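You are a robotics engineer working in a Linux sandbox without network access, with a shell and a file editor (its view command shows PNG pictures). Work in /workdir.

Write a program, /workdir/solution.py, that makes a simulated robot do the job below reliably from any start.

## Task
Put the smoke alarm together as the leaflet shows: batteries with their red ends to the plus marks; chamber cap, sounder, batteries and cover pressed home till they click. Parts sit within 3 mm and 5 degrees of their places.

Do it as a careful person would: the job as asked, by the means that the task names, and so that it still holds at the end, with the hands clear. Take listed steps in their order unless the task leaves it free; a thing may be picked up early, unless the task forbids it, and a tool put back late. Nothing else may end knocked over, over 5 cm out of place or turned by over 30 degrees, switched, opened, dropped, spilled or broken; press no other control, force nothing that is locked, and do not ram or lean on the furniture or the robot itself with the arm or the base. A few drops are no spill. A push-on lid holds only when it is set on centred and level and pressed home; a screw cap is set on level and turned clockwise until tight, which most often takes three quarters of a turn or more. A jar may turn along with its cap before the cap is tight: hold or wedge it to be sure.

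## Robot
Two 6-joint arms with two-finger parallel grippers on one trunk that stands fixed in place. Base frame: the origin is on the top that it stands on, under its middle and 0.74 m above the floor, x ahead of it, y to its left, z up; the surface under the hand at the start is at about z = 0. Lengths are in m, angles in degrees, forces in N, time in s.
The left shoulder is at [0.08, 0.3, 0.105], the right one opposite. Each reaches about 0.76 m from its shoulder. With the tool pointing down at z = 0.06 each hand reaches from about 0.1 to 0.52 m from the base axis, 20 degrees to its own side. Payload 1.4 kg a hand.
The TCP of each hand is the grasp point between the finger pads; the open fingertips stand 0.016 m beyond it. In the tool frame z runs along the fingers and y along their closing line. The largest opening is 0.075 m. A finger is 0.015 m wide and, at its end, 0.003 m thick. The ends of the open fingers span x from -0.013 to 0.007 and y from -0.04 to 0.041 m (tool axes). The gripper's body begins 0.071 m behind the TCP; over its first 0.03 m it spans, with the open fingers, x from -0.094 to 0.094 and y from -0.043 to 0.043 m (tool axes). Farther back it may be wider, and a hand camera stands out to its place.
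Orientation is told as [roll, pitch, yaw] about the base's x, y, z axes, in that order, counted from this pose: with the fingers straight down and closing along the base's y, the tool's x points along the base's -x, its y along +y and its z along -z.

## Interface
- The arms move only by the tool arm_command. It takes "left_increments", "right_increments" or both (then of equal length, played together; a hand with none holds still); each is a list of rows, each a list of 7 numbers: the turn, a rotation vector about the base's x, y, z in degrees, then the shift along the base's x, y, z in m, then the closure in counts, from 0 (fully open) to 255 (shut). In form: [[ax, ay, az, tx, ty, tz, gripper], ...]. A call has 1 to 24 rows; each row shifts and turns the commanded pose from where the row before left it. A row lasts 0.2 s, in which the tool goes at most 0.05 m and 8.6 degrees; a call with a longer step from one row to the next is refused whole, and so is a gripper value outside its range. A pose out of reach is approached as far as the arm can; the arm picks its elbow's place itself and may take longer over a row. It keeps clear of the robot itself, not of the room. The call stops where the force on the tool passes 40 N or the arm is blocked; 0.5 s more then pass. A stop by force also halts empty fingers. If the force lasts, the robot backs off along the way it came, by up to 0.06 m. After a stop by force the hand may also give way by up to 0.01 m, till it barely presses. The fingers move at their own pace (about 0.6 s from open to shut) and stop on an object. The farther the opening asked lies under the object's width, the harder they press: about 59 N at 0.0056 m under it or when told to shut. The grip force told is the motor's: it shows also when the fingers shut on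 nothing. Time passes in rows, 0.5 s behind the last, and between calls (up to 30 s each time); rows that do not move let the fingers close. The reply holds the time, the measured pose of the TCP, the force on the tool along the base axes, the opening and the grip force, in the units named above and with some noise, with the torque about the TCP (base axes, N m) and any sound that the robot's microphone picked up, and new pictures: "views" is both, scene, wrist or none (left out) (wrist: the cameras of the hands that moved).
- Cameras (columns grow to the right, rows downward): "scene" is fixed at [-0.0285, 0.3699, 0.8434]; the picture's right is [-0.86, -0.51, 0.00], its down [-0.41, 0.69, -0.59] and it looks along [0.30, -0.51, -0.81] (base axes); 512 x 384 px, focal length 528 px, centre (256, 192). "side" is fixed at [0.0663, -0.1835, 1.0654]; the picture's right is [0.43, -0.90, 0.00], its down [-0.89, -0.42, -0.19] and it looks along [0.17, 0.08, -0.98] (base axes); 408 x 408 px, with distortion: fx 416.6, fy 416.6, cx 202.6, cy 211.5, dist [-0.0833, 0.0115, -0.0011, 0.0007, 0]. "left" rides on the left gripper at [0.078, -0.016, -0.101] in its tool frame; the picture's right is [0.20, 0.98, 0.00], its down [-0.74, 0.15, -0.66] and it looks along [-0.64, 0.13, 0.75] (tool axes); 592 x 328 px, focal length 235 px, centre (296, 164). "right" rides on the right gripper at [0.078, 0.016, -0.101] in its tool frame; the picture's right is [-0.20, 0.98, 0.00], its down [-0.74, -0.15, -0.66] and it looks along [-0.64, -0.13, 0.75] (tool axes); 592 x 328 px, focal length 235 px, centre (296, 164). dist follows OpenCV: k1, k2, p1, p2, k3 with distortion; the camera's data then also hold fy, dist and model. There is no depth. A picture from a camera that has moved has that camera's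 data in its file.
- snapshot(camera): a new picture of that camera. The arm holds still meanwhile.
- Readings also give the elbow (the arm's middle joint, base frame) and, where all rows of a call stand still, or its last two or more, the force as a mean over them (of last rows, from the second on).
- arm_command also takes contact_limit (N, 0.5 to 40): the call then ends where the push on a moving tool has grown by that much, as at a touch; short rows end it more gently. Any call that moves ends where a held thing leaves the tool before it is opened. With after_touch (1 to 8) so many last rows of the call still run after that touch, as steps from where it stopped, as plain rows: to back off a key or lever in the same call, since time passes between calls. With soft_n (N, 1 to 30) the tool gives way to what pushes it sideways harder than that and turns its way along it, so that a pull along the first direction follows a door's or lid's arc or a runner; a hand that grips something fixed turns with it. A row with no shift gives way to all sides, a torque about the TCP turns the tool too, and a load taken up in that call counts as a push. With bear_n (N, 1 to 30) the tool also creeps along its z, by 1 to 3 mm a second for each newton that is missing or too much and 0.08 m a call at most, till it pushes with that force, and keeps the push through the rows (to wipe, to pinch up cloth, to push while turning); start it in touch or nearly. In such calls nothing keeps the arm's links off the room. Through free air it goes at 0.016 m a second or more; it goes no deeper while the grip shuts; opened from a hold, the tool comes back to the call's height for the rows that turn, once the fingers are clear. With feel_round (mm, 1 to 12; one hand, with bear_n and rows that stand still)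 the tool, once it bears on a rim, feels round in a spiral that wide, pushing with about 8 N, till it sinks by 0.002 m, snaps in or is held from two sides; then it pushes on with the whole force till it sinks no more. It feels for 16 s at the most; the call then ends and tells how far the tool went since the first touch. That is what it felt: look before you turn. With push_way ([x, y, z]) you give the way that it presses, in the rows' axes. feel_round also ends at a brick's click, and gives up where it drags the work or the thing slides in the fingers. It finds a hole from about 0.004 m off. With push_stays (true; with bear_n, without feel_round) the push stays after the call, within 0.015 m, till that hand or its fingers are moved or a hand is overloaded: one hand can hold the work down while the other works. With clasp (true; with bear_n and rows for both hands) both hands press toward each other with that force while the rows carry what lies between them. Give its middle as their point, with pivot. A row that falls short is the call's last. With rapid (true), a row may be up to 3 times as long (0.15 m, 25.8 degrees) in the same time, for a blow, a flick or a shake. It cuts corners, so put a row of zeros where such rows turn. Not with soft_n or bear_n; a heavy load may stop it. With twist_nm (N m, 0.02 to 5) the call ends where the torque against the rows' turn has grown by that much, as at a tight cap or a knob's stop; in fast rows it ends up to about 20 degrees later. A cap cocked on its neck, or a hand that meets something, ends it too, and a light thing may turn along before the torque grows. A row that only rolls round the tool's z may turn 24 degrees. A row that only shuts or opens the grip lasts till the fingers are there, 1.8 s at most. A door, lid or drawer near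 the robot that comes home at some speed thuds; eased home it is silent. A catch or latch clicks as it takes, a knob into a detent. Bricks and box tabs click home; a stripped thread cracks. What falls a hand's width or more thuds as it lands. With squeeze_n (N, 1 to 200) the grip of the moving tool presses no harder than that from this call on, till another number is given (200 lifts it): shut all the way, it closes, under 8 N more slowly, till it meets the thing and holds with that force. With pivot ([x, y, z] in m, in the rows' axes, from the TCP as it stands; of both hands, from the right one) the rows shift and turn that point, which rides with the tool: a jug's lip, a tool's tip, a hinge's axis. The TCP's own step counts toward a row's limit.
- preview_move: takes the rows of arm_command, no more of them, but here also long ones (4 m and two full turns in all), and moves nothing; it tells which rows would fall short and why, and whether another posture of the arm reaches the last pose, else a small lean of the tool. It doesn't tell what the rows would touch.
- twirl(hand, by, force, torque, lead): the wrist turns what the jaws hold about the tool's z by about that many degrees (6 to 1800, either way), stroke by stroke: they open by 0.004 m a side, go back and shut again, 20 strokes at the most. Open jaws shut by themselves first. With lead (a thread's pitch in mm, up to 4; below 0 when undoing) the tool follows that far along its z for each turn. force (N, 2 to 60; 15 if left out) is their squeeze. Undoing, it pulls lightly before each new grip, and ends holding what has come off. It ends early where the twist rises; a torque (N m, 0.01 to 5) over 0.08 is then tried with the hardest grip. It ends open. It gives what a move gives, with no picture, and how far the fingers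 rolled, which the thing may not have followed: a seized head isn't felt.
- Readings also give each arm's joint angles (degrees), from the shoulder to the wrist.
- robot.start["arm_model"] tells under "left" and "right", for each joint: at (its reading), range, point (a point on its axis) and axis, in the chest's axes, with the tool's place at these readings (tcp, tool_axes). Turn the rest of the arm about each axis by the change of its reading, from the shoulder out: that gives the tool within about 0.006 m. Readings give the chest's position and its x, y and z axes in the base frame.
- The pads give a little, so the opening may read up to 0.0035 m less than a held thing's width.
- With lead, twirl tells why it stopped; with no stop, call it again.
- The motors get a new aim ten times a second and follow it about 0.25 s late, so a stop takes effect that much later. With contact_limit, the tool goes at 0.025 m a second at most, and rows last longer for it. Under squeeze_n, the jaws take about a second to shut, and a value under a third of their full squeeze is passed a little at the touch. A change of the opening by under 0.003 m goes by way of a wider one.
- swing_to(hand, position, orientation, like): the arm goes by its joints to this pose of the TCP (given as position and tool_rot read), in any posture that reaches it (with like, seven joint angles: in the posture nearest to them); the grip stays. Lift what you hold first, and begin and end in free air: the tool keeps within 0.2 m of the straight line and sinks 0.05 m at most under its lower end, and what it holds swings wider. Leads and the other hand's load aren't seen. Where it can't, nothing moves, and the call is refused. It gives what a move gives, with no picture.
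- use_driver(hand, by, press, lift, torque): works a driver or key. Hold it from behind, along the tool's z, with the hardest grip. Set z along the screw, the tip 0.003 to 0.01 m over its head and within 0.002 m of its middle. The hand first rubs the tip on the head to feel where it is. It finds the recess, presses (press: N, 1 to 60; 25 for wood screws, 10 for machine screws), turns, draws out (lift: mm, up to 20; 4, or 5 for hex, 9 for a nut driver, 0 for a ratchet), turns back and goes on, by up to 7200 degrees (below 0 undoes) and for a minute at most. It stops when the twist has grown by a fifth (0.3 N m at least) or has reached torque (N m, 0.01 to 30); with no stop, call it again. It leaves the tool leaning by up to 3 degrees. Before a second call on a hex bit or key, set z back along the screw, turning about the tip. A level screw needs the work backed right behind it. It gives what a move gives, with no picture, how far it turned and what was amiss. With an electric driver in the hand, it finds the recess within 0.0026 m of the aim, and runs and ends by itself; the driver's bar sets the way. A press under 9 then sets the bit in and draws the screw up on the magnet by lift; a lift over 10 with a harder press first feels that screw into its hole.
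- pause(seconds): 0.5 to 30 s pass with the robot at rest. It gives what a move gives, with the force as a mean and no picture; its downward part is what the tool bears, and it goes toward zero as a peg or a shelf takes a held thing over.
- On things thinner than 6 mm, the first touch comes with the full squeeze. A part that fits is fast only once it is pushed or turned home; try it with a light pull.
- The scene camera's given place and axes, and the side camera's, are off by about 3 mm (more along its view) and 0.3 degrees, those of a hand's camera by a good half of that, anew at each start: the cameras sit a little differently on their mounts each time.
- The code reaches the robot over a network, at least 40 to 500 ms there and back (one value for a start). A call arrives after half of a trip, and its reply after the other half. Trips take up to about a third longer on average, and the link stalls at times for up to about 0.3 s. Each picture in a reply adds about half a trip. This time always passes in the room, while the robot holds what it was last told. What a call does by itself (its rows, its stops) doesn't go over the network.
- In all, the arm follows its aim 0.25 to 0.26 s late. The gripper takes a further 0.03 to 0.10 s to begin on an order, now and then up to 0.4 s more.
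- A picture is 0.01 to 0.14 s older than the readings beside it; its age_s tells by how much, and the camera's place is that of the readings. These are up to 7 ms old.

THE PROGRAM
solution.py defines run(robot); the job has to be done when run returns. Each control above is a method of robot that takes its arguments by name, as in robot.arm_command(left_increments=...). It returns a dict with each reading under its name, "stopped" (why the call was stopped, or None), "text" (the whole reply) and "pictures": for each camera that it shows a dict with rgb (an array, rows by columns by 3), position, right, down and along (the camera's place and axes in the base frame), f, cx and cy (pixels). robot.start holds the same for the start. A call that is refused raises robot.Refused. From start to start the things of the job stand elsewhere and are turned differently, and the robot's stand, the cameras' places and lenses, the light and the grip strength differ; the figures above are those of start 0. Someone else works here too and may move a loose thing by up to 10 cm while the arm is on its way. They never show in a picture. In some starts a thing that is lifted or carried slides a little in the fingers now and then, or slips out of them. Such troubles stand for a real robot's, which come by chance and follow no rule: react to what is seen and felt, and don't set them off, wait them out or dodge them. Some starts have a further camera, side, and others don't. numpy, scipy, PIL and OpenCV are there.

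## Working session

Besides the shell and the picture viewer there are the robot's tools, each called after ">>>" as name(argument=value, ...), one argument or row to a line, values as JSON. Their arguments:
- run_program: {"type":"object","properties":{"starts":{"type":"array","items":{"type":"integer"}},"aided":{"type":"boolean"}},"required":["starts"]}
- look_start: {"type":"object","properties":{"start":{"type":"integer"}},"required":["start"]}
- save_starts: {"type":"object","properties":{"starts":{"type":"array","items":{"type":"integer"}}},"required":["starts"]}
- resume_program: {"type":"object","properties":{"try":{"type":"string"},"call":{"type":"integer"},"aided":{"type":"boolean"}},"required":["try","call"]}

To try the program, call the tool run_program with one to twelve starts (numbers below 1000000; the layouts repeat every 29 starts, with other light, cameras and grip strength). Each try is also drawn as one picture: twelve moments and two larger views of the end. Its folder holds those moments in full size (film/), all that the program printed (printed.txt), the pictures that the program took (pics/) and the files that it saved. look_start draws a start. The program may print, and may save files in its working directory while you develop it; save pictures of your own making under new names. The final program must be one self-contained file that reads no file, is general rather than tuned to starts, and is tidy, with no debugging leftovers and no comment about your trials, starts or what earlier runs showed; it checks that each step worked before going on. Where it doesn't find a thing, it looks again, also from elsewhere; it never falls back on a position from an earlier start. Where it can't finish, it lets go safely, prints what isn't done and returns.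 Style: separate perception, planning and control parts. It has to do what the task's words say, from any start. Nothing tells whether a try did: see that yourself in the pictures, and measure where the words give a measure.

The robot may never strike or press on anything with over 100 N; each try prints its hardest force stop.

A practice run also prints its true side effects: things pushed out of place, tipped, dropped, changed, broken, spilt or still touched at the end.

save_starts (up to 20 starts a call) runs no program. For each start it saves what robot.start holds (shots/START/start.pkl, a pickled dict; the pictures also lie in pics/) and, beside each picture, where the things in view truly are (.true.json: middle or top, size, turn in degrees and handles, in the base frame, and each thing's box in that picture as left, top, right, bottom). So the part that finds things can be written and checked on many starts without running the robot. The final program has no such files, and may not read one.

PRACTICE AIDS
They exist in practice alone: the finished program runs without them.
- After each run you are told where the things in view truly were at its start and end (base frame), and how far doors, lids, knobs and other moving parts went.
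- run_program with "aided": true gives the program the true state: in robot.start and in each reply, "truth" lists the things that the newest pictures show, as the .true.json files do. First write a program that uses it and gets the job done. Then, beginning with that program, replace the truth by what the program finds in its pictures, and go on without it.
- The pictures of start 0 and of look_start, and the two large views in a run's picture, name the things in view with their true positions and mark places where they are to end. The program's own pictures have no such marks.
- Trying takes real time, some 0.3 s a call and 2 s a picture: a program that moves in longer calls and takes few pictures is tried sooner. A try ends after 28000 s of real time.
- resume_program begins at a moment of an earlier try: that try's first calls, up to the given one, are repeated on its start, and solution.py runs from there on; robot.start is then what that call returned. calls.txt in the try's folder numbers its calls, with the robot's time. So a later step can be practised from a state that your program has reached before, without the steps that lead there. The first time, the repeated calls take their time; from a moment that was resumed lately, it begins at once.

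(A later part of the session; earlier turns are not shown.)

```bash
cd /workdir; cat src/d_planning.py
```

```text
from c_perception import *  # BUILD-DROP


# =============================================================================
# Planning
# =============================================================================

CRUISE = 58.0
NO_LOAD = np.zeros((0, 4))


class Item:
    """A loose thing and what is known of it.

    T is its pose, or None while that is unknown; doubt tells how far off that may be, and
    trust how well the pictures bear it out. Misses are places where it was sought in vain,
    failures are postures in which it could not be taken up or put in.
    """

    def __init__(self, thing):
        self.thing, self.T, self.trust, self.doubt = thing, None, 0.0, np.inf
        self.fitted, self.misses, self.failures = False, [], []

    def lose(self, last_pose):
        self.T, self.trust = None, 0.0
        self.misses.append(last_pose)

    def seen(self, T, trust, doubt):
        if self.T is not None and self.thing.round:
            T = standing(*T[:2, 3], heading(self.T[:3, X]), T[Z, 3])
        self.T, self.trust, self.doubt = T, trust, doubt


class Bench:
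    """What is known of the room."""

    def __init__(self, arms):
        self.arms, self.base, self.leaflet = arms, None, None
        self.items = [Item(part) for part, _, _ in STEPS] + [Item(BATTERY_REST)]

    def take_stock(self, views):
        """Brings the leaflet and the loose items up to date with new views."""
        views = [view.behind(ROBOT_FEET + placed(self.assembly().solids, self.base)) for view in views]
        if self.leaflet is None:
            self.leaflet = find_leaflet(views, self.base)
        else:
            near = [view for view in views if view.doubt(apply(self.leaflet, SHEET[:3, 3])) < 9]
            T, share = fit(near, LEAFLET, self.leaflet, (5, 5, 0.01, 0.01, 0.01, 1.5), (8, 5, 3, 2))
            self.leaflet = T if share > 0.7 else self.leaflet
        for view in views:
            self.match_up(view.behind([self.easel()]))

    def match_up(self, view):
        """Pairs the things that a view shows with the loose items, moving those that were believed elsewhere."""
        loose = [item for item in self.items if not item.fitted and all(item is not arm.item for arm in self.arms)]
        due = [item for item in loose if item.T is not None and view.sees(apply(item.T, item.thing.corners)).mean() > 0.8]
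        strays = []
        for thing, T, rating in find_things(view, self.base, [item.thing for item in loose]):
            doubt = view.doubt(T[:3, 3])
            near = [item for item in loose if item.thing is thing and item.T is not None
                    and distance(item.T, T) < 12 + doubt + item.doubt]
            if near:
                item = min(near, key=lambda item: distance(item.T, T))
                loose.remove(item)
                item.seen(T if doubt < item.doubt + 2 else item.T, max(rating, item.trust), min(doubt, item.doubt))
            else:
                strays.append((thing, T, rating, doubt))
        for item in set(due) & set(loose):
            item.trust -= 0.3
        for thing, T, rating, doubt in strays:
            item = min((item for item in loose if item.thing is thing), key=lambda item: item.trust)
            if rating > item.trust and (doubt < 7 or all(distance(T, miss) > 20 for miss in item.misses)):
                loose.remove(item)
                item.seen(T, rating, doubt)

    def fitted(self):
        return [item for item in self.items if item.fitted]

    def assembly(self):
        """The base with all that has been fitted to it, as one thing."""
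        members = [(BASE, np.eye(4))] + [(item.thing, inv(self.base) @ item.T) for item in self.fitted()]
        return Thing("alarm", [solid for thing, T in members for solid in placed(thing.solids, T)],
                     lambda eye: np.vstack([moved(thing.outline(apply(inv(T), eye)), T)
                                            for thing, T in members if thing in (BASE, CIRCUIT)]))

    def seat(self, host, place):
        return next((item.T for item in self.fitted() if item.thing is host), self.base) @ shift(*place)

    def easel(self):
        """The leaflet's easel, or all the room that it may take up while it has not been seen."""
        return ANY_EASEL.at(self.base) if self.leaflet is None else LEAFLET.solids[0].at(self.leaflet)

    def solids(self, without=None):
        """The base and all items."""
        return placed(BASE.solids, self.base) + [solid for item in self.items if item is not without and item.T is not None
                                                 for solid in placed(item.thing.solids, item.T)]

    def clearance(self, arm, joints, opening=None, load=None, without=None):
        """The gap between an arm and everything else, with the other arm parked, for each row of joint angles."""
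        opening = arm.opening if opening is None else opening
        centres, radii, links = arm.balls(joints, opening, load)
        gaps = centres[..., Z] - radii + np.where(radii < 12, 10, 0)
        for solid, margin in zip(placed(WALLS, self.base) + [self.easel()], (0, np.where(links < 2, -20, 0), 10)):
            gaps = np.minimum(gaps, solid.clearance(centres) - radii - margin)
        gaps, hand, big = np.minimum(gaps.min(-1), 2 * guard_room(joints, opening) - 3), links >= 2, radii > 11
        low, high = centres[..., hand, :].reshape(-1, 3).min(0) - 90, centres[..., hand, :].reshape(-1, 3).max(0) + 90
        for solids, balls in ((ROBOT_FEET, ~big), (self.solids(without), hand)):
            for solid in solids:
                if (solid.corners.max(0) > low).all() and (solid.corners.min(0) < high).all():
                    gaps = np.minimum(gaps, (solid.clearance(centres[..., balls, :]) - radii[balls]).min(-1))
        other = next(other for other in self.arms if other is not arm)
        theirs, sizes, _ = other.balls(other.home, OPENING, NO_LOAD)
        apart = norm(centres[..., radii > 9, None, :] - theirs[sizes > 9], axis=-1) - radii[radii > 9, None] - sizes[sizes > 9]
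        return np.minimum(gaps, apart.min((-1, -2)) - 20)


def load_balls(part, T):
    """Balls that cover the underside of a part at T."""
    corners = np.vstack([solid.corners for solid in part.solids])
    grid = np.mgrid[-72:73:18, -72:73:18].reshape(2, -1).T
    inner = np.c_[grid, np.ones(len(grid))]
    inner = inner[np.min([solid.clearance(inner) for solid in part.solids], 0) < 0]
    rim = corners[corners[:, Z] < 2]
    return np.vstack([np.c_[apply(T, inner + (0, 0, 9.5)), np.full(len(inner), 10.5)], np.c_[apply(T, rim), np.zeros(len(rim))]])


def between(start, end, step=2.5):
    count = int(np.abs((end - start) * (1, 1, 1, 0.7, 0.7, 0.35)).max() / step) + 1
    return start + (end - start) * np.linspace(0, 1, count + 1)[:, None]


def through(waypoints):
    return np.vstack([between(a, b, 0.5) for a, b in zip(waypoints, waypoints[1:])])


def leaning(arm, tools, most=30):
    """Joint angles for tool poses, each leaning outward as little as brings it within reach."""
    tools = np.asarray(tools)
    across = turn(Z, heading(apply(tools, -np.array(TCP_OFFSET)) - shoulder(arm.side)))[..., :3, Y]
    joints = arm.solve(tools)
    for lean in range(3, most + 1, 3):
        short = joint_room(joints) <= 4
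        if short.any():
            joints = np.where(short[..., None], arm.solve(nudged(tools, np.concatenate([0 * across, -lean * across], -1))), joints)
    return joints


def underside(arm, joints):
    """The height of the lowest point of the hand and its load."""
    centres, radii, links = arm.balls(joints)
    return (centres[..., Z] - radii)[..., links >= 2].min(-1)


def withdrawn(arm, joints, radii, height):
    """The joint angles with the hand brought between two radii and its underside up to the height, or None."""
    T = arm.tool_at(joints)
    way = (apply(T, -np.array(TCP_OFFSET)) - shoulder(arm.side)) * (1, 1, 0)
    T = shift(*way * (np.clip(norm(way), *radii) / norm(way) - 1)) @ T
    for _ in range(2):
        T = shift(z=max(0, height - underside(arm, joints))) @ T
        joints = leaning(arm, T)
        if joint_room(joints) < 1:
            return None
    return joints


def drifts(arm, joints):
    """Steps aside that go with a rise: none, or near the robot's body those that lead away from it first."""
    steps = ring_points(9, 0, 8)
    rooms = guard_room(arm.solve(shift(*steps.T) @ arm.tool_at(joints)), arm.opening)
    away = list(steps[np.argsort(-np.nan_to_num(rooms))[:3]])
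    return away + [np.zeros(3)] if guard_room(joints, arm.opening) < 10 else [np.zeros(3)] + away


def headroom(bench, arm, joints, margin, drift=(0, 0, 0)):
    """Waypoints from a posture upward, as far as it takes for the hand to be well clear."""
    rises = np.arange(0, 127, 6)
    column = leaning(arm, shift(*np.outer(drift[:2], np.minimum(rises / 18, 1)), rises) @ arm.tool_at(joints))
    column[0] = joints
    column = column[np.cumprod(np.r_[1, joint_room(column[1:]) > 1]) > 0]
    gaps = bench.clearance(arm, column)
    column, gaps = (array[np.cumprod(gaps > min(gaps[0] - 3, 3)) > 0] for array in (column, gaps))
    merit = np.minimum(gaps, margin + 2) + np.minimum(underside(arm, column) - CRUISE, 0)
    return column[:np.argmax(merit > merit.max() - 1) + 1]


def crossings(bench, arm, ends, margin):
    """Sets of joint waypoints between two postures that lead over anything loose, the most direct first."""
    gaps, heights, known = bench.clearance(arm, ends), underside(arm, ends), {}

    def free(a, b):
        key = (a.tobytes(), b.tobytes())
        if key not in known:
            path = between(a, b)
            away = np.abs(path[:, None] - ends).max(-1)
            known[key] = ((underside(arm, path) >= np.minimum(CRUISE - 2, (heights - 2 + away).min(-1))).all()
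                          and (bench.clearance(arm, path) >= np.minimum(margin, (gaps - 2 + 0.3 * away).min(-1))).all())
        return known[key]

    def way_out(joints, radii, height):
        via = withdrawn(arm, joints, radii, height)
        for corner in (joints, withdrawn(arm, joints, (0, 999), height), withdrawn(arm, joints, radii, 0)):
            if via is not None and corner is not None and free(joints, corner) and free(corner, via):
                return [corner, via]

    options = [((least, most), height) for least in (0, 170) for most in (999, 380, 320, 260, 210, 170)
               for height in (0, 66, 80, 100, 125, 155)]
    for radii, height in sorted(options, key=lambda option: option[1] + max(0, 400 - option[0][1]) / 3 - option[0][0] / 99):
        out, back = way_out(ends[0], radii, height), way_out(ends[1], radii, height)
        if out and back:
            a, b = out[-1], back[-1]
            for corner in (a, np.r_[a[0], b[1:]], np.r_[b[0], a[1:]]):
                if free(a, corner) and free(corner, b):
                    yield out + [corner] + back[::-1]
    vias = np.random.default_rng(0).uniform((-40, -45, 60, 0, 90, -100), (110, 30, 150, 40, 90, 100), (400, 6))
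    vias[:, 3] += 180 - vias[:, 1] - vias[:, 2] - 10
    vias = vias[joint_room(vias) > 3]
    vias = vias[bench.clearance(arm, vias) > margin]
    firsts, lasts = ([via for via in vias[np.argsort(norm(vias - end, axis=1))[:60]] if free(end, via)][:12] for end in ends)
    for a, b in sorted(((a, b) for a in firsts for b in lasts), key=lambda pair: norm(pair[0] - pair[1])):
        if free(a, b):
            yield [a, b]


def plan_routes(bench, arm, goal, margin, barred):
    """Routes from where the arm is to the goal, each as legs of joint waypoints: up, across and down.

    None leads through a posture that is on the barred list by the time it is drawn.
    """
    def open_way(waypoints):
        return all(np.abs(through(waypoints) - posture).max(1).min() > 0.5 for posture in barred)

    down = headroom(bench, arm, goal, margin)[::-1]
    for drift in drifts(arm, arm.joints):
        up = headroom(bench, arm, arm.joints, margin, drift)
        for vias in crossings(bench, arm, np.array([up[-1], down[0]]), margin):
            corners = [up[-1]] + vias + [down[0]]
            legs = [up] + [np.array(pair) for pair in zip(corners, corners[1:])] + [down]
            if open_way(np.vstack(legs)):
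                yield [leg for leg in legs if np.abs(leg[0] - leg[-1]).max() > 0.05]
            if not open_way([arm.aim, *up]):
                break


def viewpoints(bench, arm, target, distances, margin):
    """Reachable joint angles from which the wrist camera sees the target clear of the fingers."""
    bearing = heading(target - shoulder(arm.side))
    grid = np.meshgrid(np.arange(-100, 101, 25), (-10, 0, 15, 30, 45), distances, (-25, 0, 25))
    spin, pitch, distance, aside = (axis.ravel() for axis in grid)
    R = turn(Z, bearing) @ turn(Y, -pitch) @ tool_down(spin)
    sight = (arm.mount @ turn(Y, aside) @ turn(X, 14))[:, :3, Z]
    tools = pose(R[:, :3, :3], target) @ pose(position=-arm.mount[:3, 3] - distance[:, None] * sight)
    joints = arm.solve(tools)
    joints = joints[joint_room(joints) > 5]
    joints = joints[underside(arm, joints) > CRUISE]
    return joints[bench.clearance(arm, joints) > margin] if len(joints) else joints


def next_viewpoint(arm, options, target, visited):
    """The option that shows the target well and differs most from the postures visited."""
    cameras = arm.tool_at(options) @ arm.mount
    merit = -0.25 * np.abs(norm(cameras[:, :3, 3] - target, axis=1) - (190 if arm.sightings else 250))
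    merit -= 0.5 * np.abs(apply(inv(cameras), target)[:, X])
    if visited:
        merit += norm((options[:, None] - visited) * (1, 1, 1, 1, 1, 0.5), axis=-1).min(1)
    else:
        merit -= 0.3 * np.abs(options[:, 5])
    return options[np.argmax(merit)]


def table_spots(bench):
    """Places all over the part of the table where loose things may lie."""
    spots = apply(bench.base, np.c_[scattered((-360, -560), (330, 560), 700), np.full(700, 8)])
    return spots[np.min([solid.clearance(spots) for solid in placed(BASE.solids, bench.base) + ROBOT_FEET + [bench.easel()]], 0) > 0]


def in_sight(bench, arm, joints, spots):
    """Which spots the wrist camera shows well from a posture."""
    tool = arm.tool_at(joints)
    local = apply(inv(tool @ arm.mount), spots)
    blockers = placed(hand_solids(OPENING), tool) + [BASE.solids[0].at(bench.base), bench.easel()] + ROBOT_FEET
    return ((np.abs(local[:, :2]) < local[:, Z:] * (1.05, 0.55)).all(1) & (norm(local, axis=1) < 450)
            & ~hidden(apply(tool, arm.mount[:3, 3]), spots, blockers, 8))


def lookout(bench, arm, spots, weights):
    """The posture from which the wrist camera shows most of the weighted spots."""
    random = np.random.default_rng(len(spots))
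    targets = spots[np.argsort(-weights * random.random(len(spots)) / (200 + norm(spots - shoulder(arm.side), axis=1)))[:6]]
    options = [joints for target in targets for joints in random.permutation(viewpoints(bench, arm, target, (220, 280, 350), 18))[:15]]
    if not options:
        raise Setback("there is no place left for the %s camera to look from" % arm.name)
    return max(options, key=lambda joints: weights @ in_sight(bench, arm, joints, spots))


def ease(bench, arm, item, tools, opening, slack=0):
    """How easily each tool pose is reached from above; -inf where it is out of the question."""
    merit = np.full(len(tools), -np.inf)
    joints = arm.solve(tools)
    for rise, lean in ((0, 0), (15, 6), (CRUISE, 30)):
        chosen = np.flatnonzero(merit > -np.inf if rise else joint_room(joints) > 3 - slack)
        if len(chosen):
            above = leaning(arm, shift(z=rise) @ tools[chosen], lean)
            gaps = bench.clearance(arm, np.nan_to_num(above), opening, NO_LOAD, item)
            rating = (np.minimum(gaps, 7) + np.minimum(joint_room(joints[chosen]), 12) / 3 - 0.015 * np.abs(joints[chosen, 5])
                      + np.minimum(guard_room(np.nan_to_num(above), opening) - 16, 0) / 2)
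            rating[(gaps < 1.5 - slack) | (joint_room(above) <= 3 - slack)] = -np.inf
            merit[chosen] = np.minimum(merit[chosen], rating) if rise else rating
    return merit


def best_spin(bench, arm, item, T, grip, rooms):
    """The merit, pose and opening with which a part at T is best taken up or let go."""
    best = (-np.inf, T, 0)
    for room in rooms:
        opening, poses = min(grip.span + room, OPENING), T @ item.thing.spins
        merits = ease(bench, arm, item, poses @ grip.T, opening) - (rooms[0] - room) / 3
        for failed in item.failures:
            merits -= 12 * np.exp(-(norm(arm.solve(poses @ grip.T) - failed, axis=1) / 15) ** 2)
        k = np.argmax(np.nan_to_num(merits, nan=-np.inf))
        best = max(best, (merits[k], poses[k], opening), key=lambda choice: choice[0])
        if best[0] > 7:
            break
    return best


class Transfer:
    """A way for an arm to take an item from where it lies to a goal: its seat, or another place on the table."""

    def __init__(self, arm, item, grip, start, opening, merit, goal=None):
        self.arm, self.item, self.grip, self.start, self.opening = arm, item, grip, start, opening
        self.merit, self.goal, self.final = merit, goal, False


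def plan_picks(bench, arm, item, T, rank):
    """The ways to take up an item that lies at T with grips up to a rank, best first."""
    picks = []
    for grip in item.thing.grips:
        if grip.rank <= rank:
            merit, start, opening = best_spin(bench, arm, item, T, grip, (24, 16, 10))
            picks += [Transfer(arm, item, grip, start, opening, merit - grip.cost)] * bool(merit > -np.inf)
    return sorted(picks, key=lambda pick: -pick.merit)


def still_possible(bench, plan):
    """Whether a planned pick can be made where the item has turned out to lie."""
    return ease(bench, plan.arm, plan.item, (plan.item.T @ plan.grip.T)[None], plan.opening, slack=2)[0] > -np.inf


def plan_transfer(bench, picks, goal):
    """The best of the picks that also lets the item be put at the goal, or None."""
    best = None
    for pick in picks:
        if best is None or pick.merit + 11 > best.merit:
            merit, T, _ = best_spin(bench, pick.arm, pick.item, goal @ inv(pick.grip.swing), pick.grip, (7,))
            if merit > -np.inf and (best is None or pick.merit + merit > best.merit):
                best = Transfer(pick.arm, pick.item, pick.grip, pick.start, pick.opening, pick.merit + merit, T @ pick.grip.swing)
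    return best


def free_spots(bench, arm, item):
    """Places on the table near the base with room for an item, those best in the arm's reach first."""
    x, y = (axis.ravel() for axis in np.meshgrid(np.arange(-280, 141, 35), np.arange(-420, 421, 35)))
    spots = apply(bench.base, np.c_[x, y, np.full(len(x), 3)])
    room = np.min([solid.clearance(spots) for solid in bench.solids(item) + ROBOT_FEET + [bench.easel()]], 0) - item.thing.radius
    cost = (np.abs(norm((spots - shoulder(arm.side))[:, :2], axis=1) - 300) + 0.4 * norm(spots - item.T[:3, 3], axis=1)
            - 2 * np.minimum(room, 40))
    return [spot[:2] for spot, free in zip(spots[np.argsort(cost)], room[np.argsort(cost)]) if free > 15]


def plan_relay(bench, arm, item, seat, least):
    """A transfer by either arm to a place from which the given arm can take the item to its seat.

    Both transfers must have more than the least merit.
    """
    for rank in (ROUGH, AWKWARD):
        picks = [pick for carrier in bench.arms for pick in plan_picks(bench, carrier, item, item.T, rank)]
        if any(pick.merit > 2 for pick in picks):
            break
    for pick in picks:
        pick.merit += 4 * (pick.arm is arm)
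    picks = sorted(picks, key=lambda pick: -pick.merit)[:6]
    plans = []
    for spot in free_spots(bench, arm, item)[:30] if picks else []:
        for yaw in [0] if item.thing.round else range(0, 360, 45):
            T = standing(*spot, yaw)
            first = plan_transfer(bench, picks, T)
            second = first and plan_transfer(bench, plan_picks(bench, arm, item, T, FINE)[:3], seat)
            if second and min(first.merit, second.merit) > least:
                plans.append((first.merit + second.merit, first))
        if len(plans) > 1:
            break
    return max(plans, key=lambda plan: plan[0])[1] if plans else None


def plan_next(bench, arm, item, seat):
    """The transfer that takes an item to its seat or, failing that, nearer to it; or None."""
    plan = plan_transfer(bench, plan_picks(bench, arm, item, item.T, FINE), seat)
    if plan is None:
        return plan_relay(bench, arm, item, seat, -np.inf)
    plan.final = True
    return plan.merit < 7 and plan_relay(bench, arm, item, seat, plan.merit + 6) or plan
```

```bash
cd /workdir; cat src/e_control.py; cat src/notes.py; cat build.py; cat solution.py
```

```text
from d_planning import *  # BUILD-DROP
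from notes import note  # BUILD-DROP


# =============================================================================
# Control
# =============================================================================

# How far each joint stops short of its aim, moving down and moving up.
LEADS = np.array([(-0.15, -0.62, -0.36, -0.33, -0.33, -0.36), (0.15, 0.48, 0.36, 0.33, 0.33, 0.3)])
# The joints' stiffness, in N mm for each degree.
STIFFNESS = np.radians([80, 80, 80, 10, 10, 10]) * 1000


class Arm:
    """One arm: its calibration, and moves that make up for its joints' friction and softness."""

    def __init__(self, robot, name):
        self.robot, self.name, self.side = robot, name, SIDES[name]
        self.errors, self.stand, self.mount = np.zeros(11), np.eye(4), nominal_mount(self.side)
        self.sightings, self.calibrated, self.clicks = [], False, 0
        self.closure = 0
        self.read(robot.start)
        self.hold(None, None)
        self.home, self.aim, self.strain = self.joints, self.joints, np.zeros(6)

    def read(self, reply):
        rotation = Rotation.from_euler("xyz", reply[self.name + "_tool_rot"], degrees=True).as_matrix()
        self.joints = inverse(self.side, pose(rotation, 1000 * np.array(reply[self.name + "_position"])) @ DOWN)
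        self.opening = 1000 * reply[self.name + "_opening"]
        self.pictures = reply.get("pictures")
        self.force = np.array(reply[self.name + "_wrist_force"])  # BUILD-DROP
        self.clicks += any(text.startswith("heard") and ("snap" in text or "click" in text) for text in reply["text"].splitlines())

    @property
    def offsets(self):
        return self.errors[:6]

    def tool_at(self, joints):
        return self.stand @ forward(self.side, joints + self.offsets)

    @property
    def tool(self):
        return self.tool_at(self.joints)

    def solve(self, tool):
        return inverse(self.side, inv(self.stand) @ tool) - self.offsets

    def balls(self, joints, opening=None, load=None):
        centres, radii, links = body_balls(self.side, joints + self.offsets, self.opening if opening is None else opening,
                                           self.load if load is None else load)
        return apply(self.stand, centres), radii, links

    def solids(self):
        return placed(arm_solids(self.side, self.joints + self.offsets, self.opening), self.stand)

    def call(self, control, aims, **options):
        """Hands one of the robot's controls a row for each aim."""
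        tools = forward(self.side, np.vstack([self.aim, aims]))
        rows = [[*map(float, step[3:]), *map(float, step[:3] / 1000), self.closure] for step in gap(tools[:-1], tools[1:])]
        try:
            return control(**{self.name + "_increments": rows}, **options)
        except self.robot.Refused as refusal:
            raise Setback("a move of the %s arm was refused: %s" % (self.name, refusal))

    def first_barred(self, path):
        """The first posture on a path that the robot would not let the arm take, or None."""
        weights = np.abs(np.diff(path, axis=0)).max(1) / np.clip(guard_room(path[1:], self.opening), 10, 60)
        aims = path[1:][np.searchsorted(np.cumsum(weights), np.linspace(0, 0.9999 * weights.sum(), 25)[1:])]
        short = re.search(r"row (\d+):", self.call(self.robot.preview_move, aims)["text"])
        note("barred", short and (int(short[1]), aims[int(short[1]) - 1], guard_room(aims[int(short[1]) - 1], self.opening)))
        return short and aims[int(short[1]) - 1]

    def send(self, aims, **options):
        """Plays a row for each aim. Returns False if the arm was stopped on the way."""
        aims = np.clip(aims, JOINT_LOW + 0.2, JOINT_HIGH - 0.2)
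        for first in range(0, len(aims), 24):
            batch = aims[first:first + 24]
            reply = self.call(self.robot.arm_command, batch, **options)
            self.read(reply)
            if reply["stopped"] or any("out of reach" in key for key in reply):
                self.aim, self.strain = self.joints, np.zeros(6)
                return False
            self.aim = batch[-1]
            if self.emptied:
                raise Setback("the %s slipped out of the fingers" % self.item.thing.name)
        return True

    def spaced(self, waypoints, stride):
        """Aims along the waypoints, at most a stride apart at the tool and closer at both ends."""
        path = through(waypoints)
        tools = forward(self.side, path)
        steps = gap(tools[:-1], tools[1:])
        cost = np.maximum(norm(steps[:, :3], axis=1) / stride, norm(steps[:, 3:], axis=1) / 7.5)
        rows = np.r_[0, np.cumsum(cost)]
        marks = np.linspace(0, rows[-1], int(rows[-1]) + 2)[1:]
        if len(marks) > 1:
            marks = np.sort(np.r_[marks, marks[0] / 3, marks[-1] - marks[0] / 3])
        return np.transpose([np.interp(marks, rows, joint) for joint in path.T])

    def follow(self, legs):
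        """Moves along legs of joint waypoints, slowing down at the end of each."""
        if legs:
            legs = [np.array(leg) for leg in legs]
            legs[-1][-1] += np.where(legs[-1][-1] > legs[-1][-2], LEADS[1], LEADS[0])
            legs[0][0], self.strain = self.aim, np.zeros(6)
            if not self.send(np.vstack([self.spaced(leg, 30) for leg in legs])):
                raise Setback("the %s arm was stopped on its way" % self.name)

    def shortfall(self, tool):
        """The joint motion that takes the tool to a pose, leaving alone what is near enough."""
        way = self.solve(tool) - self.joints
        if not np.isfinite(way).all():
            raise Setback("out of the %s arm's reach" % self.name)
        way[3:] *= np.abs(way[3:]) > 0.3
        slopes = jacobian(self.side, self.joints + self.offsets)[:3, :3]
        way[:3] += np.linalg.solve(slopes, gap(self.tool_at(self.joints + way), tool)[:3])
        way[:3] *= np.abs(way[:3]) * norm(slopes, axis=0) > 0.25
        return way

    def step(self, tool, force=0, stride=10, **options):
        """One straight move toward a pose, pressing down with the force if the hand is held up.

        Each joint is aimed past its goal by what it lags and by what the force bends it.
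        """
        way, here = self.shortfall(tool), self.tool
        lag = np.clip(self.aim - self.strain - self.joints, 2 * LEADS[0] - 0.3, 2 * LEADS[1] + 0.3) * (not force)
        line_step = gap(here, self.tool_at(self.joints + way))
        count = int(max(norm(line_step[:3]) / stride, norm(line_step[3:]) / 5)) + 1
        stations = self.solve(nudged(here, line_step * np.linspace(0, 1, count + 1)[:, None]))
        if not np.isfinite(stations).all():
            raise Setback("out of the %s arm's reach" % self.name)
        ways = np.where(way != 0, np.diff(stations, axis=0), 0)
        self.strain = -force * np.degrees(jacobian(self.side, self.joints + self.offsets)[Z]) / STIFFNESS
        aims = self.strain + stations[1:] + np.where(
            ways > 0, np.maximum(LEADS[1], lag), np.where(ways < 0, np.minimum(LEADS[0], lag), lag))
        if not self.send(np.vstack([self.spaced([self.aim, aims[0]], 8), aims[1:], aims[-1]]), **options):
            raise Setback("the %s hand met something" % self.name)

    def settle(self, tool, tolerance=0.5, tries=6):
        for _ in range(tries):
            miss = gap(self.tool, tool)
            if max(norm(miss[:2]), abs(miss[2]) / 2, norm(miss[3:]) / 1.5) < tolerance:
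                break
            self.step(tool)

    def grip(self, opening, **options):
        closure = int(np.clip(255 * (1 - opening / OPENING), 0, 255))
        if closure != self.closure:
            self.closure = closure
            self.send([self.aim] * 3, **options)

    def hold(self, item, T):
        """Notes that the hand holds an item, at T in the tool's frame."""
        self.item, self.held, self.load = item, T, load_balls(item.thing, T) if item else NO_LOAD
        self.width = self.opening

    @property
    def emptied(self):
        return self.item is not None and self.opening < self.width - 4

    def rest(self):
        """Stands still for a moment and takes new readings."""
        self.read(self.robot.pause(seconds=0.8))

    def look(self):
        for _ in range(4):
            before = self.joints
            self.send([self.aim], views="wrist")
            if np.abs(self.joints - before).max() < 0.4:
                break
        return View(self.pictures[self.name], self.tool @ self.mount, placed(hand_solids(self.opening), self.tool))

    def anchor(self, camera):
        """Shifts the arm's model so that the camera is where it has been seen to be."""
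        self.stand = camera @ inv(self.tool @ self.mount) @ self.stand

    def calibrate_mount(self, views):
        """Finds the camera's place on the hand from pictures of the open fingers."""
        views = [View(view.picture, self.mount) for view in views]
        fingers, share = fit(views, OPEN_FINGERS, np.eye(4), (2, 2, 2, 0.1, 0.1, 0.1), (9, 6, 4, 2.5, 2))
        if share > 0.5:
            self.mount = inv(fingers) @ self.mount

    def calibrate_joints(self, base):
        """Fits joint offsets, and a shift and tilt of the whole arm, to all sightings of the base."""
        joints, seen = (np.array(column) for column in zip(*self.sightings))
        spreads = np.outer(norm(seen[:, :3, 3], axis=1) / 200, (0.6, 0.6, 0.6, 0.2, 0.2, 0.2))
        foot = shift(*shoulder(self.side))

        def misses(errors):
            self.errors, self.stand = errors, nudged(foot, np.r_[errors[6:], 0]) @ inv(foot)
            return np.r_[(gap(self.tool_at(joints) @ self.mount @ seen, base) / spreads).ravel(),
                         errors / (2, 2, 2, 4, 4, 4, 10, 10, 10, 0.8, 0.8)]

        misses(least_squares(misses, self.errors, loss="soft_l1").x)
"dev only: lines with note( are dropped by build.py"
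HOOK=[None]
def note(*a):
    if HOOK[0]: HOOK[0](*a)
"concatenates src into one file: python3 build.py [out]"
import sys,glob,re
out=[]
for f in sorted(glob.glob('/workdir/src/[a-f]_*.py')):
    lines=[l for l in open(f).read().split('\n') if 'BUILD-DROP' not in l and not l.strip().startswith('note(')]
    out.append('\n'.join(lines).strip('\n'))
text='\n\n\n'.join(out)+'\n'
compile(text,'solution','exec')
open(sys.argv[1] if len(sys.argv)>1 else '/workdir/solution.py','w').write(text)
print(len(text.split('\n')),'lines; longest',max(map(len,text.split('\n'))))
import sys,os; sys.path.insert(0,'/workdir')
from devrun import *
def run(robot): drive(robot,None,('side',) if int(os.getcwd().split('start')[-1])>=100 else ())
```

```bash
cd /workdir; cat src/f_job.py; cat devrun.py
```

```text
from e_control import *  # BUILD-DROP
from notes import note  # BUILD-DROP


# =============================================================================
# The job
# =============================================================================

# Where a part is tried until it goes in: off its seat along and across the camera's line of sight.
PROBES = ((0, 0), (0, 0), (1.5, 0), (-1.5, 0), (0, 1.5), (0, -1.5), (3, 0), (-3, 0))
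ATTEMPTS = 24


class Job:
    def __init__(self, robot):
        self.robot, self.bench = robot, Bench([Arm(robot, name) for name in SIDES])
        self.main = self.working = self.plan = None

    # ---- getting about

    def travel(self, arm, goal, onward=()):
        """Takes an arm to the goal by the first route that the robot allows, along with the postures that are to follow."""
        barred = []
        for legs in plan_routes(self.bench, arm, goal, 14 if arm.sightings else 22, barred):
            barred.append(arm.first_barred(through(np.vstack([arm.aim, *legs, goal, *onward]))))
            if barred[-1] is None:
                return arm.follow(legs)
            if len(barred) > 30 or np.abs(through([goal, goal, *onward]) - barred[-1]).max(1).min() < 1:
                break
        raise Setback("there is no free way for the %s arm" % arm.name)

    def draw_in(self, arm):
        """Pulls a hand straight back toward its shoulder, through room that the arm already takes up."""
        reach = turn(Z, arm.side * arm.joints[0]) @ shift(150, 0, 150) @ tool_down(0, 0)
        arm.follow([[arm.joints, np.r_[arm.solve(shift(*shoulder(arm.side)[:2]) @ reach)[:5], arm.joints[5]]]])
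        arm.home = arm.joints

    def park(self, arm):
        """Folds an arm up where it is in the least way."""
        bearing, radius = (axis.ravel() for axis in np.meshgrid(np.arange(-45, 46, 15), (170, 200, 230)))
        tools = shift(*shoulder(arm.side)[:2]) @ turn(Z, arm.side * bearing) @ shift(radius - 44, 0, 130) @ DOWN
        joints = arm.solve(tools)
        merit = np.minimum(self.bench.clearance(arm, joints), 30) - 0.1 * np.abs(bearing + 15) - 0.02 * radius
        self.travel(arm, joints[np.argmax(np.where(joint_room(joints) > 3, merit, -999))])
        arm.home = arm.joints

    def hand_over(self, arm):
        """Makes room for an arm by parking the other, and calibrates it before its first use."""
        if self.working not in (None, arm):
            self.park(self.working)
        self.working = arm
        if not arm.calibrated:
            self.calibrate(arm)

    # ---- looking

    def fixed_views(self):
        blockers = ROBOT_FEET + [solid for arm in self.bench.arms for solid in arm.solids()]
        views = [View(self.robot.snapshot(camera=name)["pictures"][name], blockers=blockers)
                 for name in self.robot.start["pictures"] if name not in SIDES]
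        return views if self.bench.base is None else [aligned(view, self.bench.base) for view in views]

    def wrist_view(self, arm):
        others = [solid for other in self.bench.arms if other is not arm for solid in other.solids()]
        return arm.look().behind(arm.solids()[:1] + others)

    def find_base(self):
        """Looks for the base with the fixed cameras and, if need be, by turning the hand cameras about."""
        base, views = find_base(self.fixed_views()), []
        for spin in (0, -50, 50):
            for arm in self.bench.arms if base is None else []:
                arm.follow([[arm.joints, np.r_[arm.joints[:5], spin]]])
                views.append(self.wrist_view(arm))
            if base is None:
                base = find_base(views + self.fixed_views())
        if base is None:
            raise Setback("the base of the alarm cannot be seen")
        return base

    def calibrate(self, arm):
        """Looks at the base from several sides to learn where the hand and its camera truly are."""
        bench = self.bench
        target = apply(bench.base, (0, 0, FLOOR))
        views, visited = [], []
        arm.grip(OPENING)
        while len(arm.sightings) < 4 or not views:
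            options = viewpoints(bench, arm, target, (190, 230, 280, 350, 450), 15 if arm.sightings else 30)
            if len(views) > 8 or not len(options):
                raise Setback("the %s camera cannot make out the base" % arm.name)
            self.travel(arm, next_viewpoint(arm, options, target, visited))
            views.append(self.wrist_view(arm))
            visited.append(arm.joints)
            camera = sight(views[-1], bench.assembly(), bench.base, 8 if arm.sightings else 25)
            if camera is not None:
                arm.sightings.append((arm.joints, inv(camera) @ bench.base))
                arm.calibrate_joints(bench.base)
        arm.calibrate_mount(views)
        arm.calibrate_joints(bench.base)
        arm.calibrated = True
        note("calibrated", arm.name, arm.errors)
        bench.take_stock([view.seen_from(arm.tool_at(joints) @ arm.mount) for view, joints in zip(views, visited)])

    def seek(self, item):
        """Looks for an item with all cameras, from ever new places, until it shows."""
        bench, spots = self.bench, table_spots(self.bench)
        weights = 1 + sum(30 * np.exp(-(norm((spots - miss[:3, 3])[:, :2], axis=1) / 130) ** 2) for miss in item.misses[-1:]) + 0 * spots[:, X]
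        arms = sorted(bench.arms, key=lambda arm: arm is not self.working)
        bench.take_stock(self.fixed_views())
        for arm in [arms[0]] * 4 + [arms[1]] * 3:
            if item.T is None:
                self.hand_over(arm)
            if item.T is None:
                arm.grip(OPENING)
                self.travel(arm, lookout(bench, arm, spots, weights))
                bench.take_stock([self.wrist_view(arm)] + self.fixed_views())
                weights = weights * np.where(in_sight(bench, arm, arm.joints, spots), 0.05, 1)
                note("stock", "seek")
        if item.T is None:
            raise Setback("the %s cannot be found" % item.thing.name)

    def close_look(self, item, view, doubt):
        """Corrects the pose of a loose part from a view at close range."""
        T, share = locate(view.behind(self.bench.solids(item)), item.thing, item.T, doubt)
        note("look", item, view, T, share)
        if share < 0.45:
            item.lose(item.T)
            self.bench.take_stock([view])
            raise Surprise("the %s is not where it was" % item.thing.name)
        item.T, item.doubt = T, 3

    def check_hold(self, arm, view):
        """Measures how the part sits in the fingers."""
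        T, share = locate_held(View(view.picture, arm.mount, hand_solids(arm.opening)), arm.item.thing, arm.held)
        note("hold", arm, view, T, share)
        if share > 0.65:
            arm.hold(arm.item, T)

    def take_bearings(self, arm):
        """Ties the arm's model to the base as the camera sees it, and checks on what the hand holds."""
        view = arm.look()
        if arm.item:
            self.check_hold(arm, view)
            view = view.behind(placed(arm.item.thing.solids, arm.tool @ arm.held))
        camera = sight(view, self.bench.assembly(), self.bench.base, 3)
        note("bearings", arm, view, camera)
        if camera is None:
            return view
        arm.anchor(camera)
        return view.seen_from(camera)

    # ---- handling parts

    def pick(self, plan):
        arm, item, part, grip = plan.arm, plan.item, plan.item.thing, plan.grip
        item.T = plan.start
        arm.grip(plan.opening)
        descent = leaning(arm, shift(z=np.linspace(CRUISE + 4 - grip.tips[Z], -1, 5)) @ item.T @ grip.T)
        self.travel(arm, descent[0], descent[1:])
        view = self.wrist_view(arm)
        item.doubt += 5
        self.bench.take_stock([view])
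        note("stock", "hover")
        if distance(item.T, plan.start) > 30 or norm(gap(item.T, plan.start)[3:]) > 30:
            raise Surprise("the %s lies otherwise than thought" % part.name)
        self.close_look(item, view, 10)
        if not still_possible(self.bench, plan):
            raise Surprise("there is no room for the hand at the %s" % part.name)
        arm.step(arm.tool_at(leaning(arm, shift(z=part.height + 6 - grip.tips[Z]) @ item.T @ grip.T)))
        self.close_look(item, arm.look(), 3)
        arm.step(shift(z=2) @ item.T @ grip.T)
        self.close_look(item, arm.look(), 1.5)
        arm.settle(item.T @ grip.T, 0.7)
        arm.grip(0)
        if abs(arm.opening + 1.6 - grip.width) > 2.5:
            raise Setback("the hand missed the %s" % part.name)
        plan.start, item.T = item.T @ grip.swing, None
        arm.hold(item, inv(arm.tool) @ plan.start)
        arm.step(arm.tool_at(leaning(arm, shift(z=18) @ arm.tool)))
        self.check_hold(arm, arm.look())

    def release(self, plan):
        arm, item = plan.arm, plan.item
        item.T, item.trust, item.doubt = arm.tool @ arm.held, 0.9, 6
        arm.hold(None, None)
        arm.grip(min(plan.grip.width + 7, OPENING))
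        arm.step(arm.tool_at(leaning(arm, shift(z=item.thing.height + 12 - plan.grip.tips[Z]) @ arm.tool)))

    def height(self, arm, goal):
        return (inv(goal) @ arm.tool @ arm.held)[Z, 3]

    def lower(self, arm, goal, last):
        """Lowers the held part over a goal until it rests on something or is down to the last height."""
        stalls = 0
        while stalls < 2 and self.height(arm, goal) > last:
            before = self.height(arm, goal)
            arm.step(shift(z=before - 2.5) @ goal @ inv(arm.held), force=2 * stalls)
            stalls = stalls + 1 if before - self.height(arm, goal) < 0.7 else 0
            note("lower", arm, goal)

    def press(self, arm, seat):
        """Presses ever harder until there has been a click, and then once more."""
        for force in range(6, 35, 4):
            clicked = arm.clicks
            arm.step(shift(z=self.height(arm, seat) - 1) @ seat @ inv(arm.held), force=force)
            note("press %d" % force, arm, seat)
            if clicked:
                break
        arm.step(arm.tool, force=1)

    def set_down(self, plan, goal):
        arm = plan.arm
        self.travel(arm, leaning(arm, shift(z=14) @ goal @ inv(arm.held)))
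        self.check_hold(arm, arm.look())
        self.lower(arm, goal, -12)
        self.release(plan)
        plan.item.T = standing(*goal[:2, 3], heading(goal[:3, X]))

    def insert(self, plan):
        arm, item, part, seat = plan.arm, plan.item, plan.item.thing, plan.goal
        hovers = leaning(arm, shift(z=np.arange(part.lead_in + 12, 95, 4)) @ seat @ inv(arm.held))
        self.travel(arm, hovers[np.argmax(self.bench.clearance(arm, hovers) > 7)])
        self.take_bearings(arm)
        arm.clicks = 0
        for aside in PROBES:
            goal = shift(*apply(turn(Z, heading(arm.tool[:3, X])), (*aside, 0))) @ seat
            arm.step(shift(z=part.lead_in + 4) @ goal @ inv(arm.held))
            self.take_bearings(arm)
            arm.settle(shift(z=part.lead_in + 2) @ goal @ inv(arm.held), 0.4, 3)
            self.lower(arm, goal, -6 if part.clicks else 2)
            self.take_bearings(arm)
            if part.clicks and (arm.clicks or self.height(arm, seat) < part.catch):
                self.press(arm, seat)
                self.take_bearings(arm)
            note("seated", arm, seat)
            if arm.clicks if part.clicks else self.height(arm, seat) < part.catch:
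                break
        else:
            raise Setback("the %s does not go in" % part.name)
        self.release(plan)
        self.confirm(arm, item, seat)

    def confirm(self, arm, item, seat):
        """Counts a part as fitted once the camera has seen it in its place."""
        part = item.thing
        for rise in (0, 25):
            if rise:
                arm.step(arm.tool_at(leaning(arm, shift(z=rise) @ arm.tool)))
            item.T, item.fitted = seat, True
            view = self.take_bearings(arm)
            T, share = locate_seated(view, part, seat)
            note("look", item, view, T, share)
            if share > 0.42 and distance(T, seat) < 5 and norm(gap(T, seat)[3:]) < 4:
                item.T = T if part is CIRCUIT else seat
                return
        item.fitted = False
        self.close_look(item, view, 8)
        raise Setback("the %s does not sit in its place" % part.name)

    def recover(self):
        """After a setback: opens a hand that holds nothing, and puts a held part back where it lay."""
        plan, self.plan = self.plan, None
        if plan is None:
            return
        arm = plan.arm
        arm.rest()
        if arm.item and not arm.emptied:
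            self.plan = plan
            self.set_down(plan, plan.start)
        elif arm.item:
            plan.item.lose(arm.tool @ arm.held)
            arm.hold(None, None)
        if arm.closure == 255:
            arm.grip(plan.opening)
        self.plan = None

    # ---- the steps

    def prepare(self):
        for arm in self.bench.arms:
            self.draw_in(arm)
        self.bench.base = self.find_base()
        self.bench.take_stock(self.fixed_views())
        note("stock", "first")
        self.main = min(self.bench.arms, key=lambda arm: norm(shoulder(arm.side) - self.bench.base[:3, 3]))

    def advance(self, part, seat):
        """Takes a part to its seat or nearer to it. Returns whether it has been fitted."""
        self.recover()
        self.hand_over(self.working or self.main)
        item = min((item for item in self.bench.items if item.thing is part and not item.fitted),
                   key=lambda item: np.inf if item.T is None else distance(item.T, seat))
        if item.T is None:
            self.seek(item)
        plan = plan_next(self.bench, self.main, item, seat)
        if plan is None:
            item.lose(item.T)
            raise Setback("the %s seems to be out of reach" % part.name)
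        if not plan.arm.calibrated:
            self.hand_over(plan.arm)
            return False
        self.hand_over(plan.arm)
        self.plan = plan
        note("plan", plan)
        try:
            self.pick(plan)
            if plan.final:
                self.insert(plan)
            else:
                self.set_down(plan, plan.goal)
        except Setback as setback:
            if not isinstance(setback, Surprise):
                item.failures.append(plan.arm.solve((plan.goal if plan.arm.item else plan.start) @ plan.grip.T))
            raise
        self.plan = None
        return item.fitted

    def install(self, part, host, place):
        count = len(self.bench.fitted())
        for _ in range(ATTEMPTS):
            try:
                self.advance(part, self.bench.seat(host, place))
            except Setback as setback:
                print("Setback: %s." % setback)
                note("Setback:", setback)
            if len(self.bench.fitted()) > count:
                return
        raise Setback("the %s could not be fitted" % part.name)

    def finish(self):
        """Lets go of whatever is held and takes the hand clear."""
        for _ in range(3):
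            try:
                self.recover()
                return self.working and self.park(self.working)
            except Setback as setback:
                print("Setback: %s." % setback)


def run(robot):
    job = Job(robot)
    try:
        job.prepare()
        for step in STEPS:
            job.install(*step)
        print("The smoke alarm is assembled.")
    except Setback as setback:
        left = [part.name for part, _, _ in STEPS[len(job.bench.fitted()):]]
        print("Stopped: %s. Not fitted: %s." % (setback, ", ".join(left)))
    finally:
        job.finish()
"dev: logging proxy + truth helpers (truth is used for logging only)"
import sys;sys.path.insert(0,'/workdir/src');sys.path.insert(0,'/workdir')
from dv import *
from f_job import *
import traceback
LOG=[]
TXT=open('dev.txt','w')
def say(*a): print(*a,file=TXT,flush=True)
class Proxy:
    def __init__(s,r,drop=()):
        s.r=r;s.start=dict(r.start);s.Refused=r.Refused;s.last=r.start;s.n=0;s.truth=r.start.get('truth');s.t=0
        s.start['pictures']={k:v for k,v in (r.start.get('pictures') or {}).items() if k not in drop}
    def __getattr__(s,name):
        def f(**k):
            s.n+=1
            d=getattr(s.r,name)(**k);s.t=d.get('t',s.t)
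            if d.get('truth'): s.truth=d['truth']
            ex=[l for l in d['text'].split('\n') if l.strip() and not l.startswith(('left_','right_','chest','t:','stops so far')) and 'joints allow' not in l]
            if name!='snapshot' and (ex or d['stopped']) and not d['text'].startswith('every'): say('   !',s.n,name,d.get('stopped'),ex)
            return d
        return f
def dump(): pickle.dump(LOG,open('log.pkl','wb'))
import notes
ALL=dict(NAMES);ALL['battery rest']=BATTERY_REST
def hook(R,job):
    def near(th,T):
        c=[t for t in (R.truth or []) if ALL.get(t['name']) is th]
        return min(c,key=lambda t:norm(1000*np.array(t['centre'])-T[:3,3])) if c else None
    def tr(th,T):
        t=near(th,T)
        return 'true %s yaw %s tilt %s'%(apply(inv(job.bench.base),1000*np.array(t['centre'])).round(1),t['yaw'],t['tilt']) if t else ''
    def stock():
        o=[]
        for it in job.bench.items:
            if it.fitted: continue
            nm=it.thing.name.split()[-1]
            if it.T is None: o.append(nm+':None');continue
            t=near(it.thing,it.T)
            e='%d'%norm(1000*np.array(t['centre'][:2])-it.T[:2,3]) if t else '?'
            if t and not it.thing.round and it.thing is not BATTERY_REST: e+='/%d'%wrapped(t['yaw']+90-heading(it.T[:3,0]))
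            o.append('%s:%s(t%.1f,d%.0f)'%(nm,e,it.trust,it.doubt))
        t=[t for t in (R.truth or []) if t['name']=='leaflet']
        L=job.bench.leaflet
        o.append('leaflet:'+('None' if L is None else '%d'%norm(1000*np.array(t[0]['centre'][:2])-L[:2,3]) if t else '?'))
        return ' '.join(o)
    def keep(tag,name,v,T,**k): LOG.append(dict(tag=tag,name=name,pic=v.picture,C=v.T,blockers=[(s.corners.astype(np.float32),s.planes.astype(np.float32)) for s in v.blockers],T=T,n=R.n,base=job.bench.base,fitted=[(i.thing.name,i.T) for i in job.bench.fitted()],truth=R.truth,**k))
    def f(tag,*a):
        if tag=='look':
            it,v,T,sh=a;say(R.n,'look',it.thing.name,gap(it.T,T),'%.2f'%sh,tr(it.thing,T) if it.fitted else '');keep(tag,it.thing.name,v,T,guess=it.T,share=sh,seated=it.fitted)
        elif tag=='hold':
            arm,v,T,sh=a;say(R.n,' hold',gap(arm.held,T),'%.2f'%sh,'at',T[:3,3],'open %.1f'%arm.opening,tr(arm.item.thing,arm.tool@T));keep(tag,arm.item.thing.name,v,T,guess=arm.held,mount=arm.mount,opening=arm.opening,share=sh)
        elif tag=='bearings':
            arm,v,C=a;say(R.n,' bearings',None if C is None else gap(arm.tool,C@inv(arm.mount)));keep(tag,arm.item and arm.item.thing.name,v,C)
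        elif tag=='stock':
            say(R.n,'stock',a[0],stock())
            for v in a[1:]: keep('stock',a[0],v,None)
        elif tag=='barred':
            if a[0]: say(R.n,'barred',a[0])
        elif tag=='plan':
            p=a[0];B=inv(job.bench.base);say(R.n,'t=%.0f cpu=%.0f'%(R.t,time.process_time()),'PLAN',p.arm.name,p.item.thing.name,'final' if p.final else 'RELAY','from',apply(B,p.start[:3,3]).round(),'to',apply(B,p.goal[:3,3]).round(),'merit %.1f open %d tips'%(p.merit,p.opening),p.grip.tips,'cost',p.grip.cost)
        elif len(a)==2 and isinstance(a[0],Arm):
            arm,goal=a;B=inv(job.bench.base);P=B@arm.tool@arm.held;G=B@goal;say(R.n,'  ',tag,gap(G,P),'F',arm.force)
        else: say(R.n,tag,*a)
    notes.HOOK[0]=f
import b_things,io
THINGS={k:v for k,v in vars(b_things).items() if isinstance(v,Thing)}
def checkpoint(job,R,extra=None):
    class P(pickle.Pickler):
        def persistent_id(s,o):
            if o is R: return 'R'
            if isinstance(o,Thing): return next((k for k,v in THINGS.items() if v is o),None)
    for a in job.bench.arms: a.pictures=None
    P(open(f'state_{R.n}.pkl','wb')).dump((job,extra,list(R.start['pictures'])));say('checkpoint',R.n)
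def restore(path,R):
    class U(pickle.Unpickler):
        def persistent_load(s,k): return R if k=='R' else THINGS[k]
    job,extra,cams=U(open('/workdir/runs/'+path,'rb')).load()
    R.n=int(path.split('_')[-1][:-4]);R.start['pictures']=dict.fromkeys(cams);return job,extra
def report(job,R):
    t=R.snapshot(camera='scene').get('truth') or []
    say('TRUE',*['%s%s y%d t%d z%s;'%(x['name'].split()[-1],apply(inv(job.bench.base),1000*np.array(x['centre'])).round(),x['yaw'],x['tilt'],np.round(1000*np.array(x['foot_top_z']))) for x in t if x['name'] in NAMES and norm(1000*np.array(x['centre'])[:2]-job.bench.base[:2,3])<80])
def drive(robot,resume=None,drop=()):
    R=Proxy(robot,drop);job=None
    try:
        if resume: job,k0=restore(resume,R);hook(R,job)
        else: job=Job(R);hook(R,job);k0=0;job.prepare()
        for k,st in list(enumerate(STEPS))[k0:]:
            k==7 and report(job,R);checkpoint(job,R,k);say('=====',st[0].name);job.install(*st)
        say('DONE')
    except Exception: say(traceback.format_exc());print('FAILED',traceback.format_exc().splitlines()[-1])
    try: job.finish();report(job,R);say('END calls',R.n,'t',R.t,'cpu',time.process_time())
    except Exception: say(traceback.format_exc())
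    finally: dump()
```

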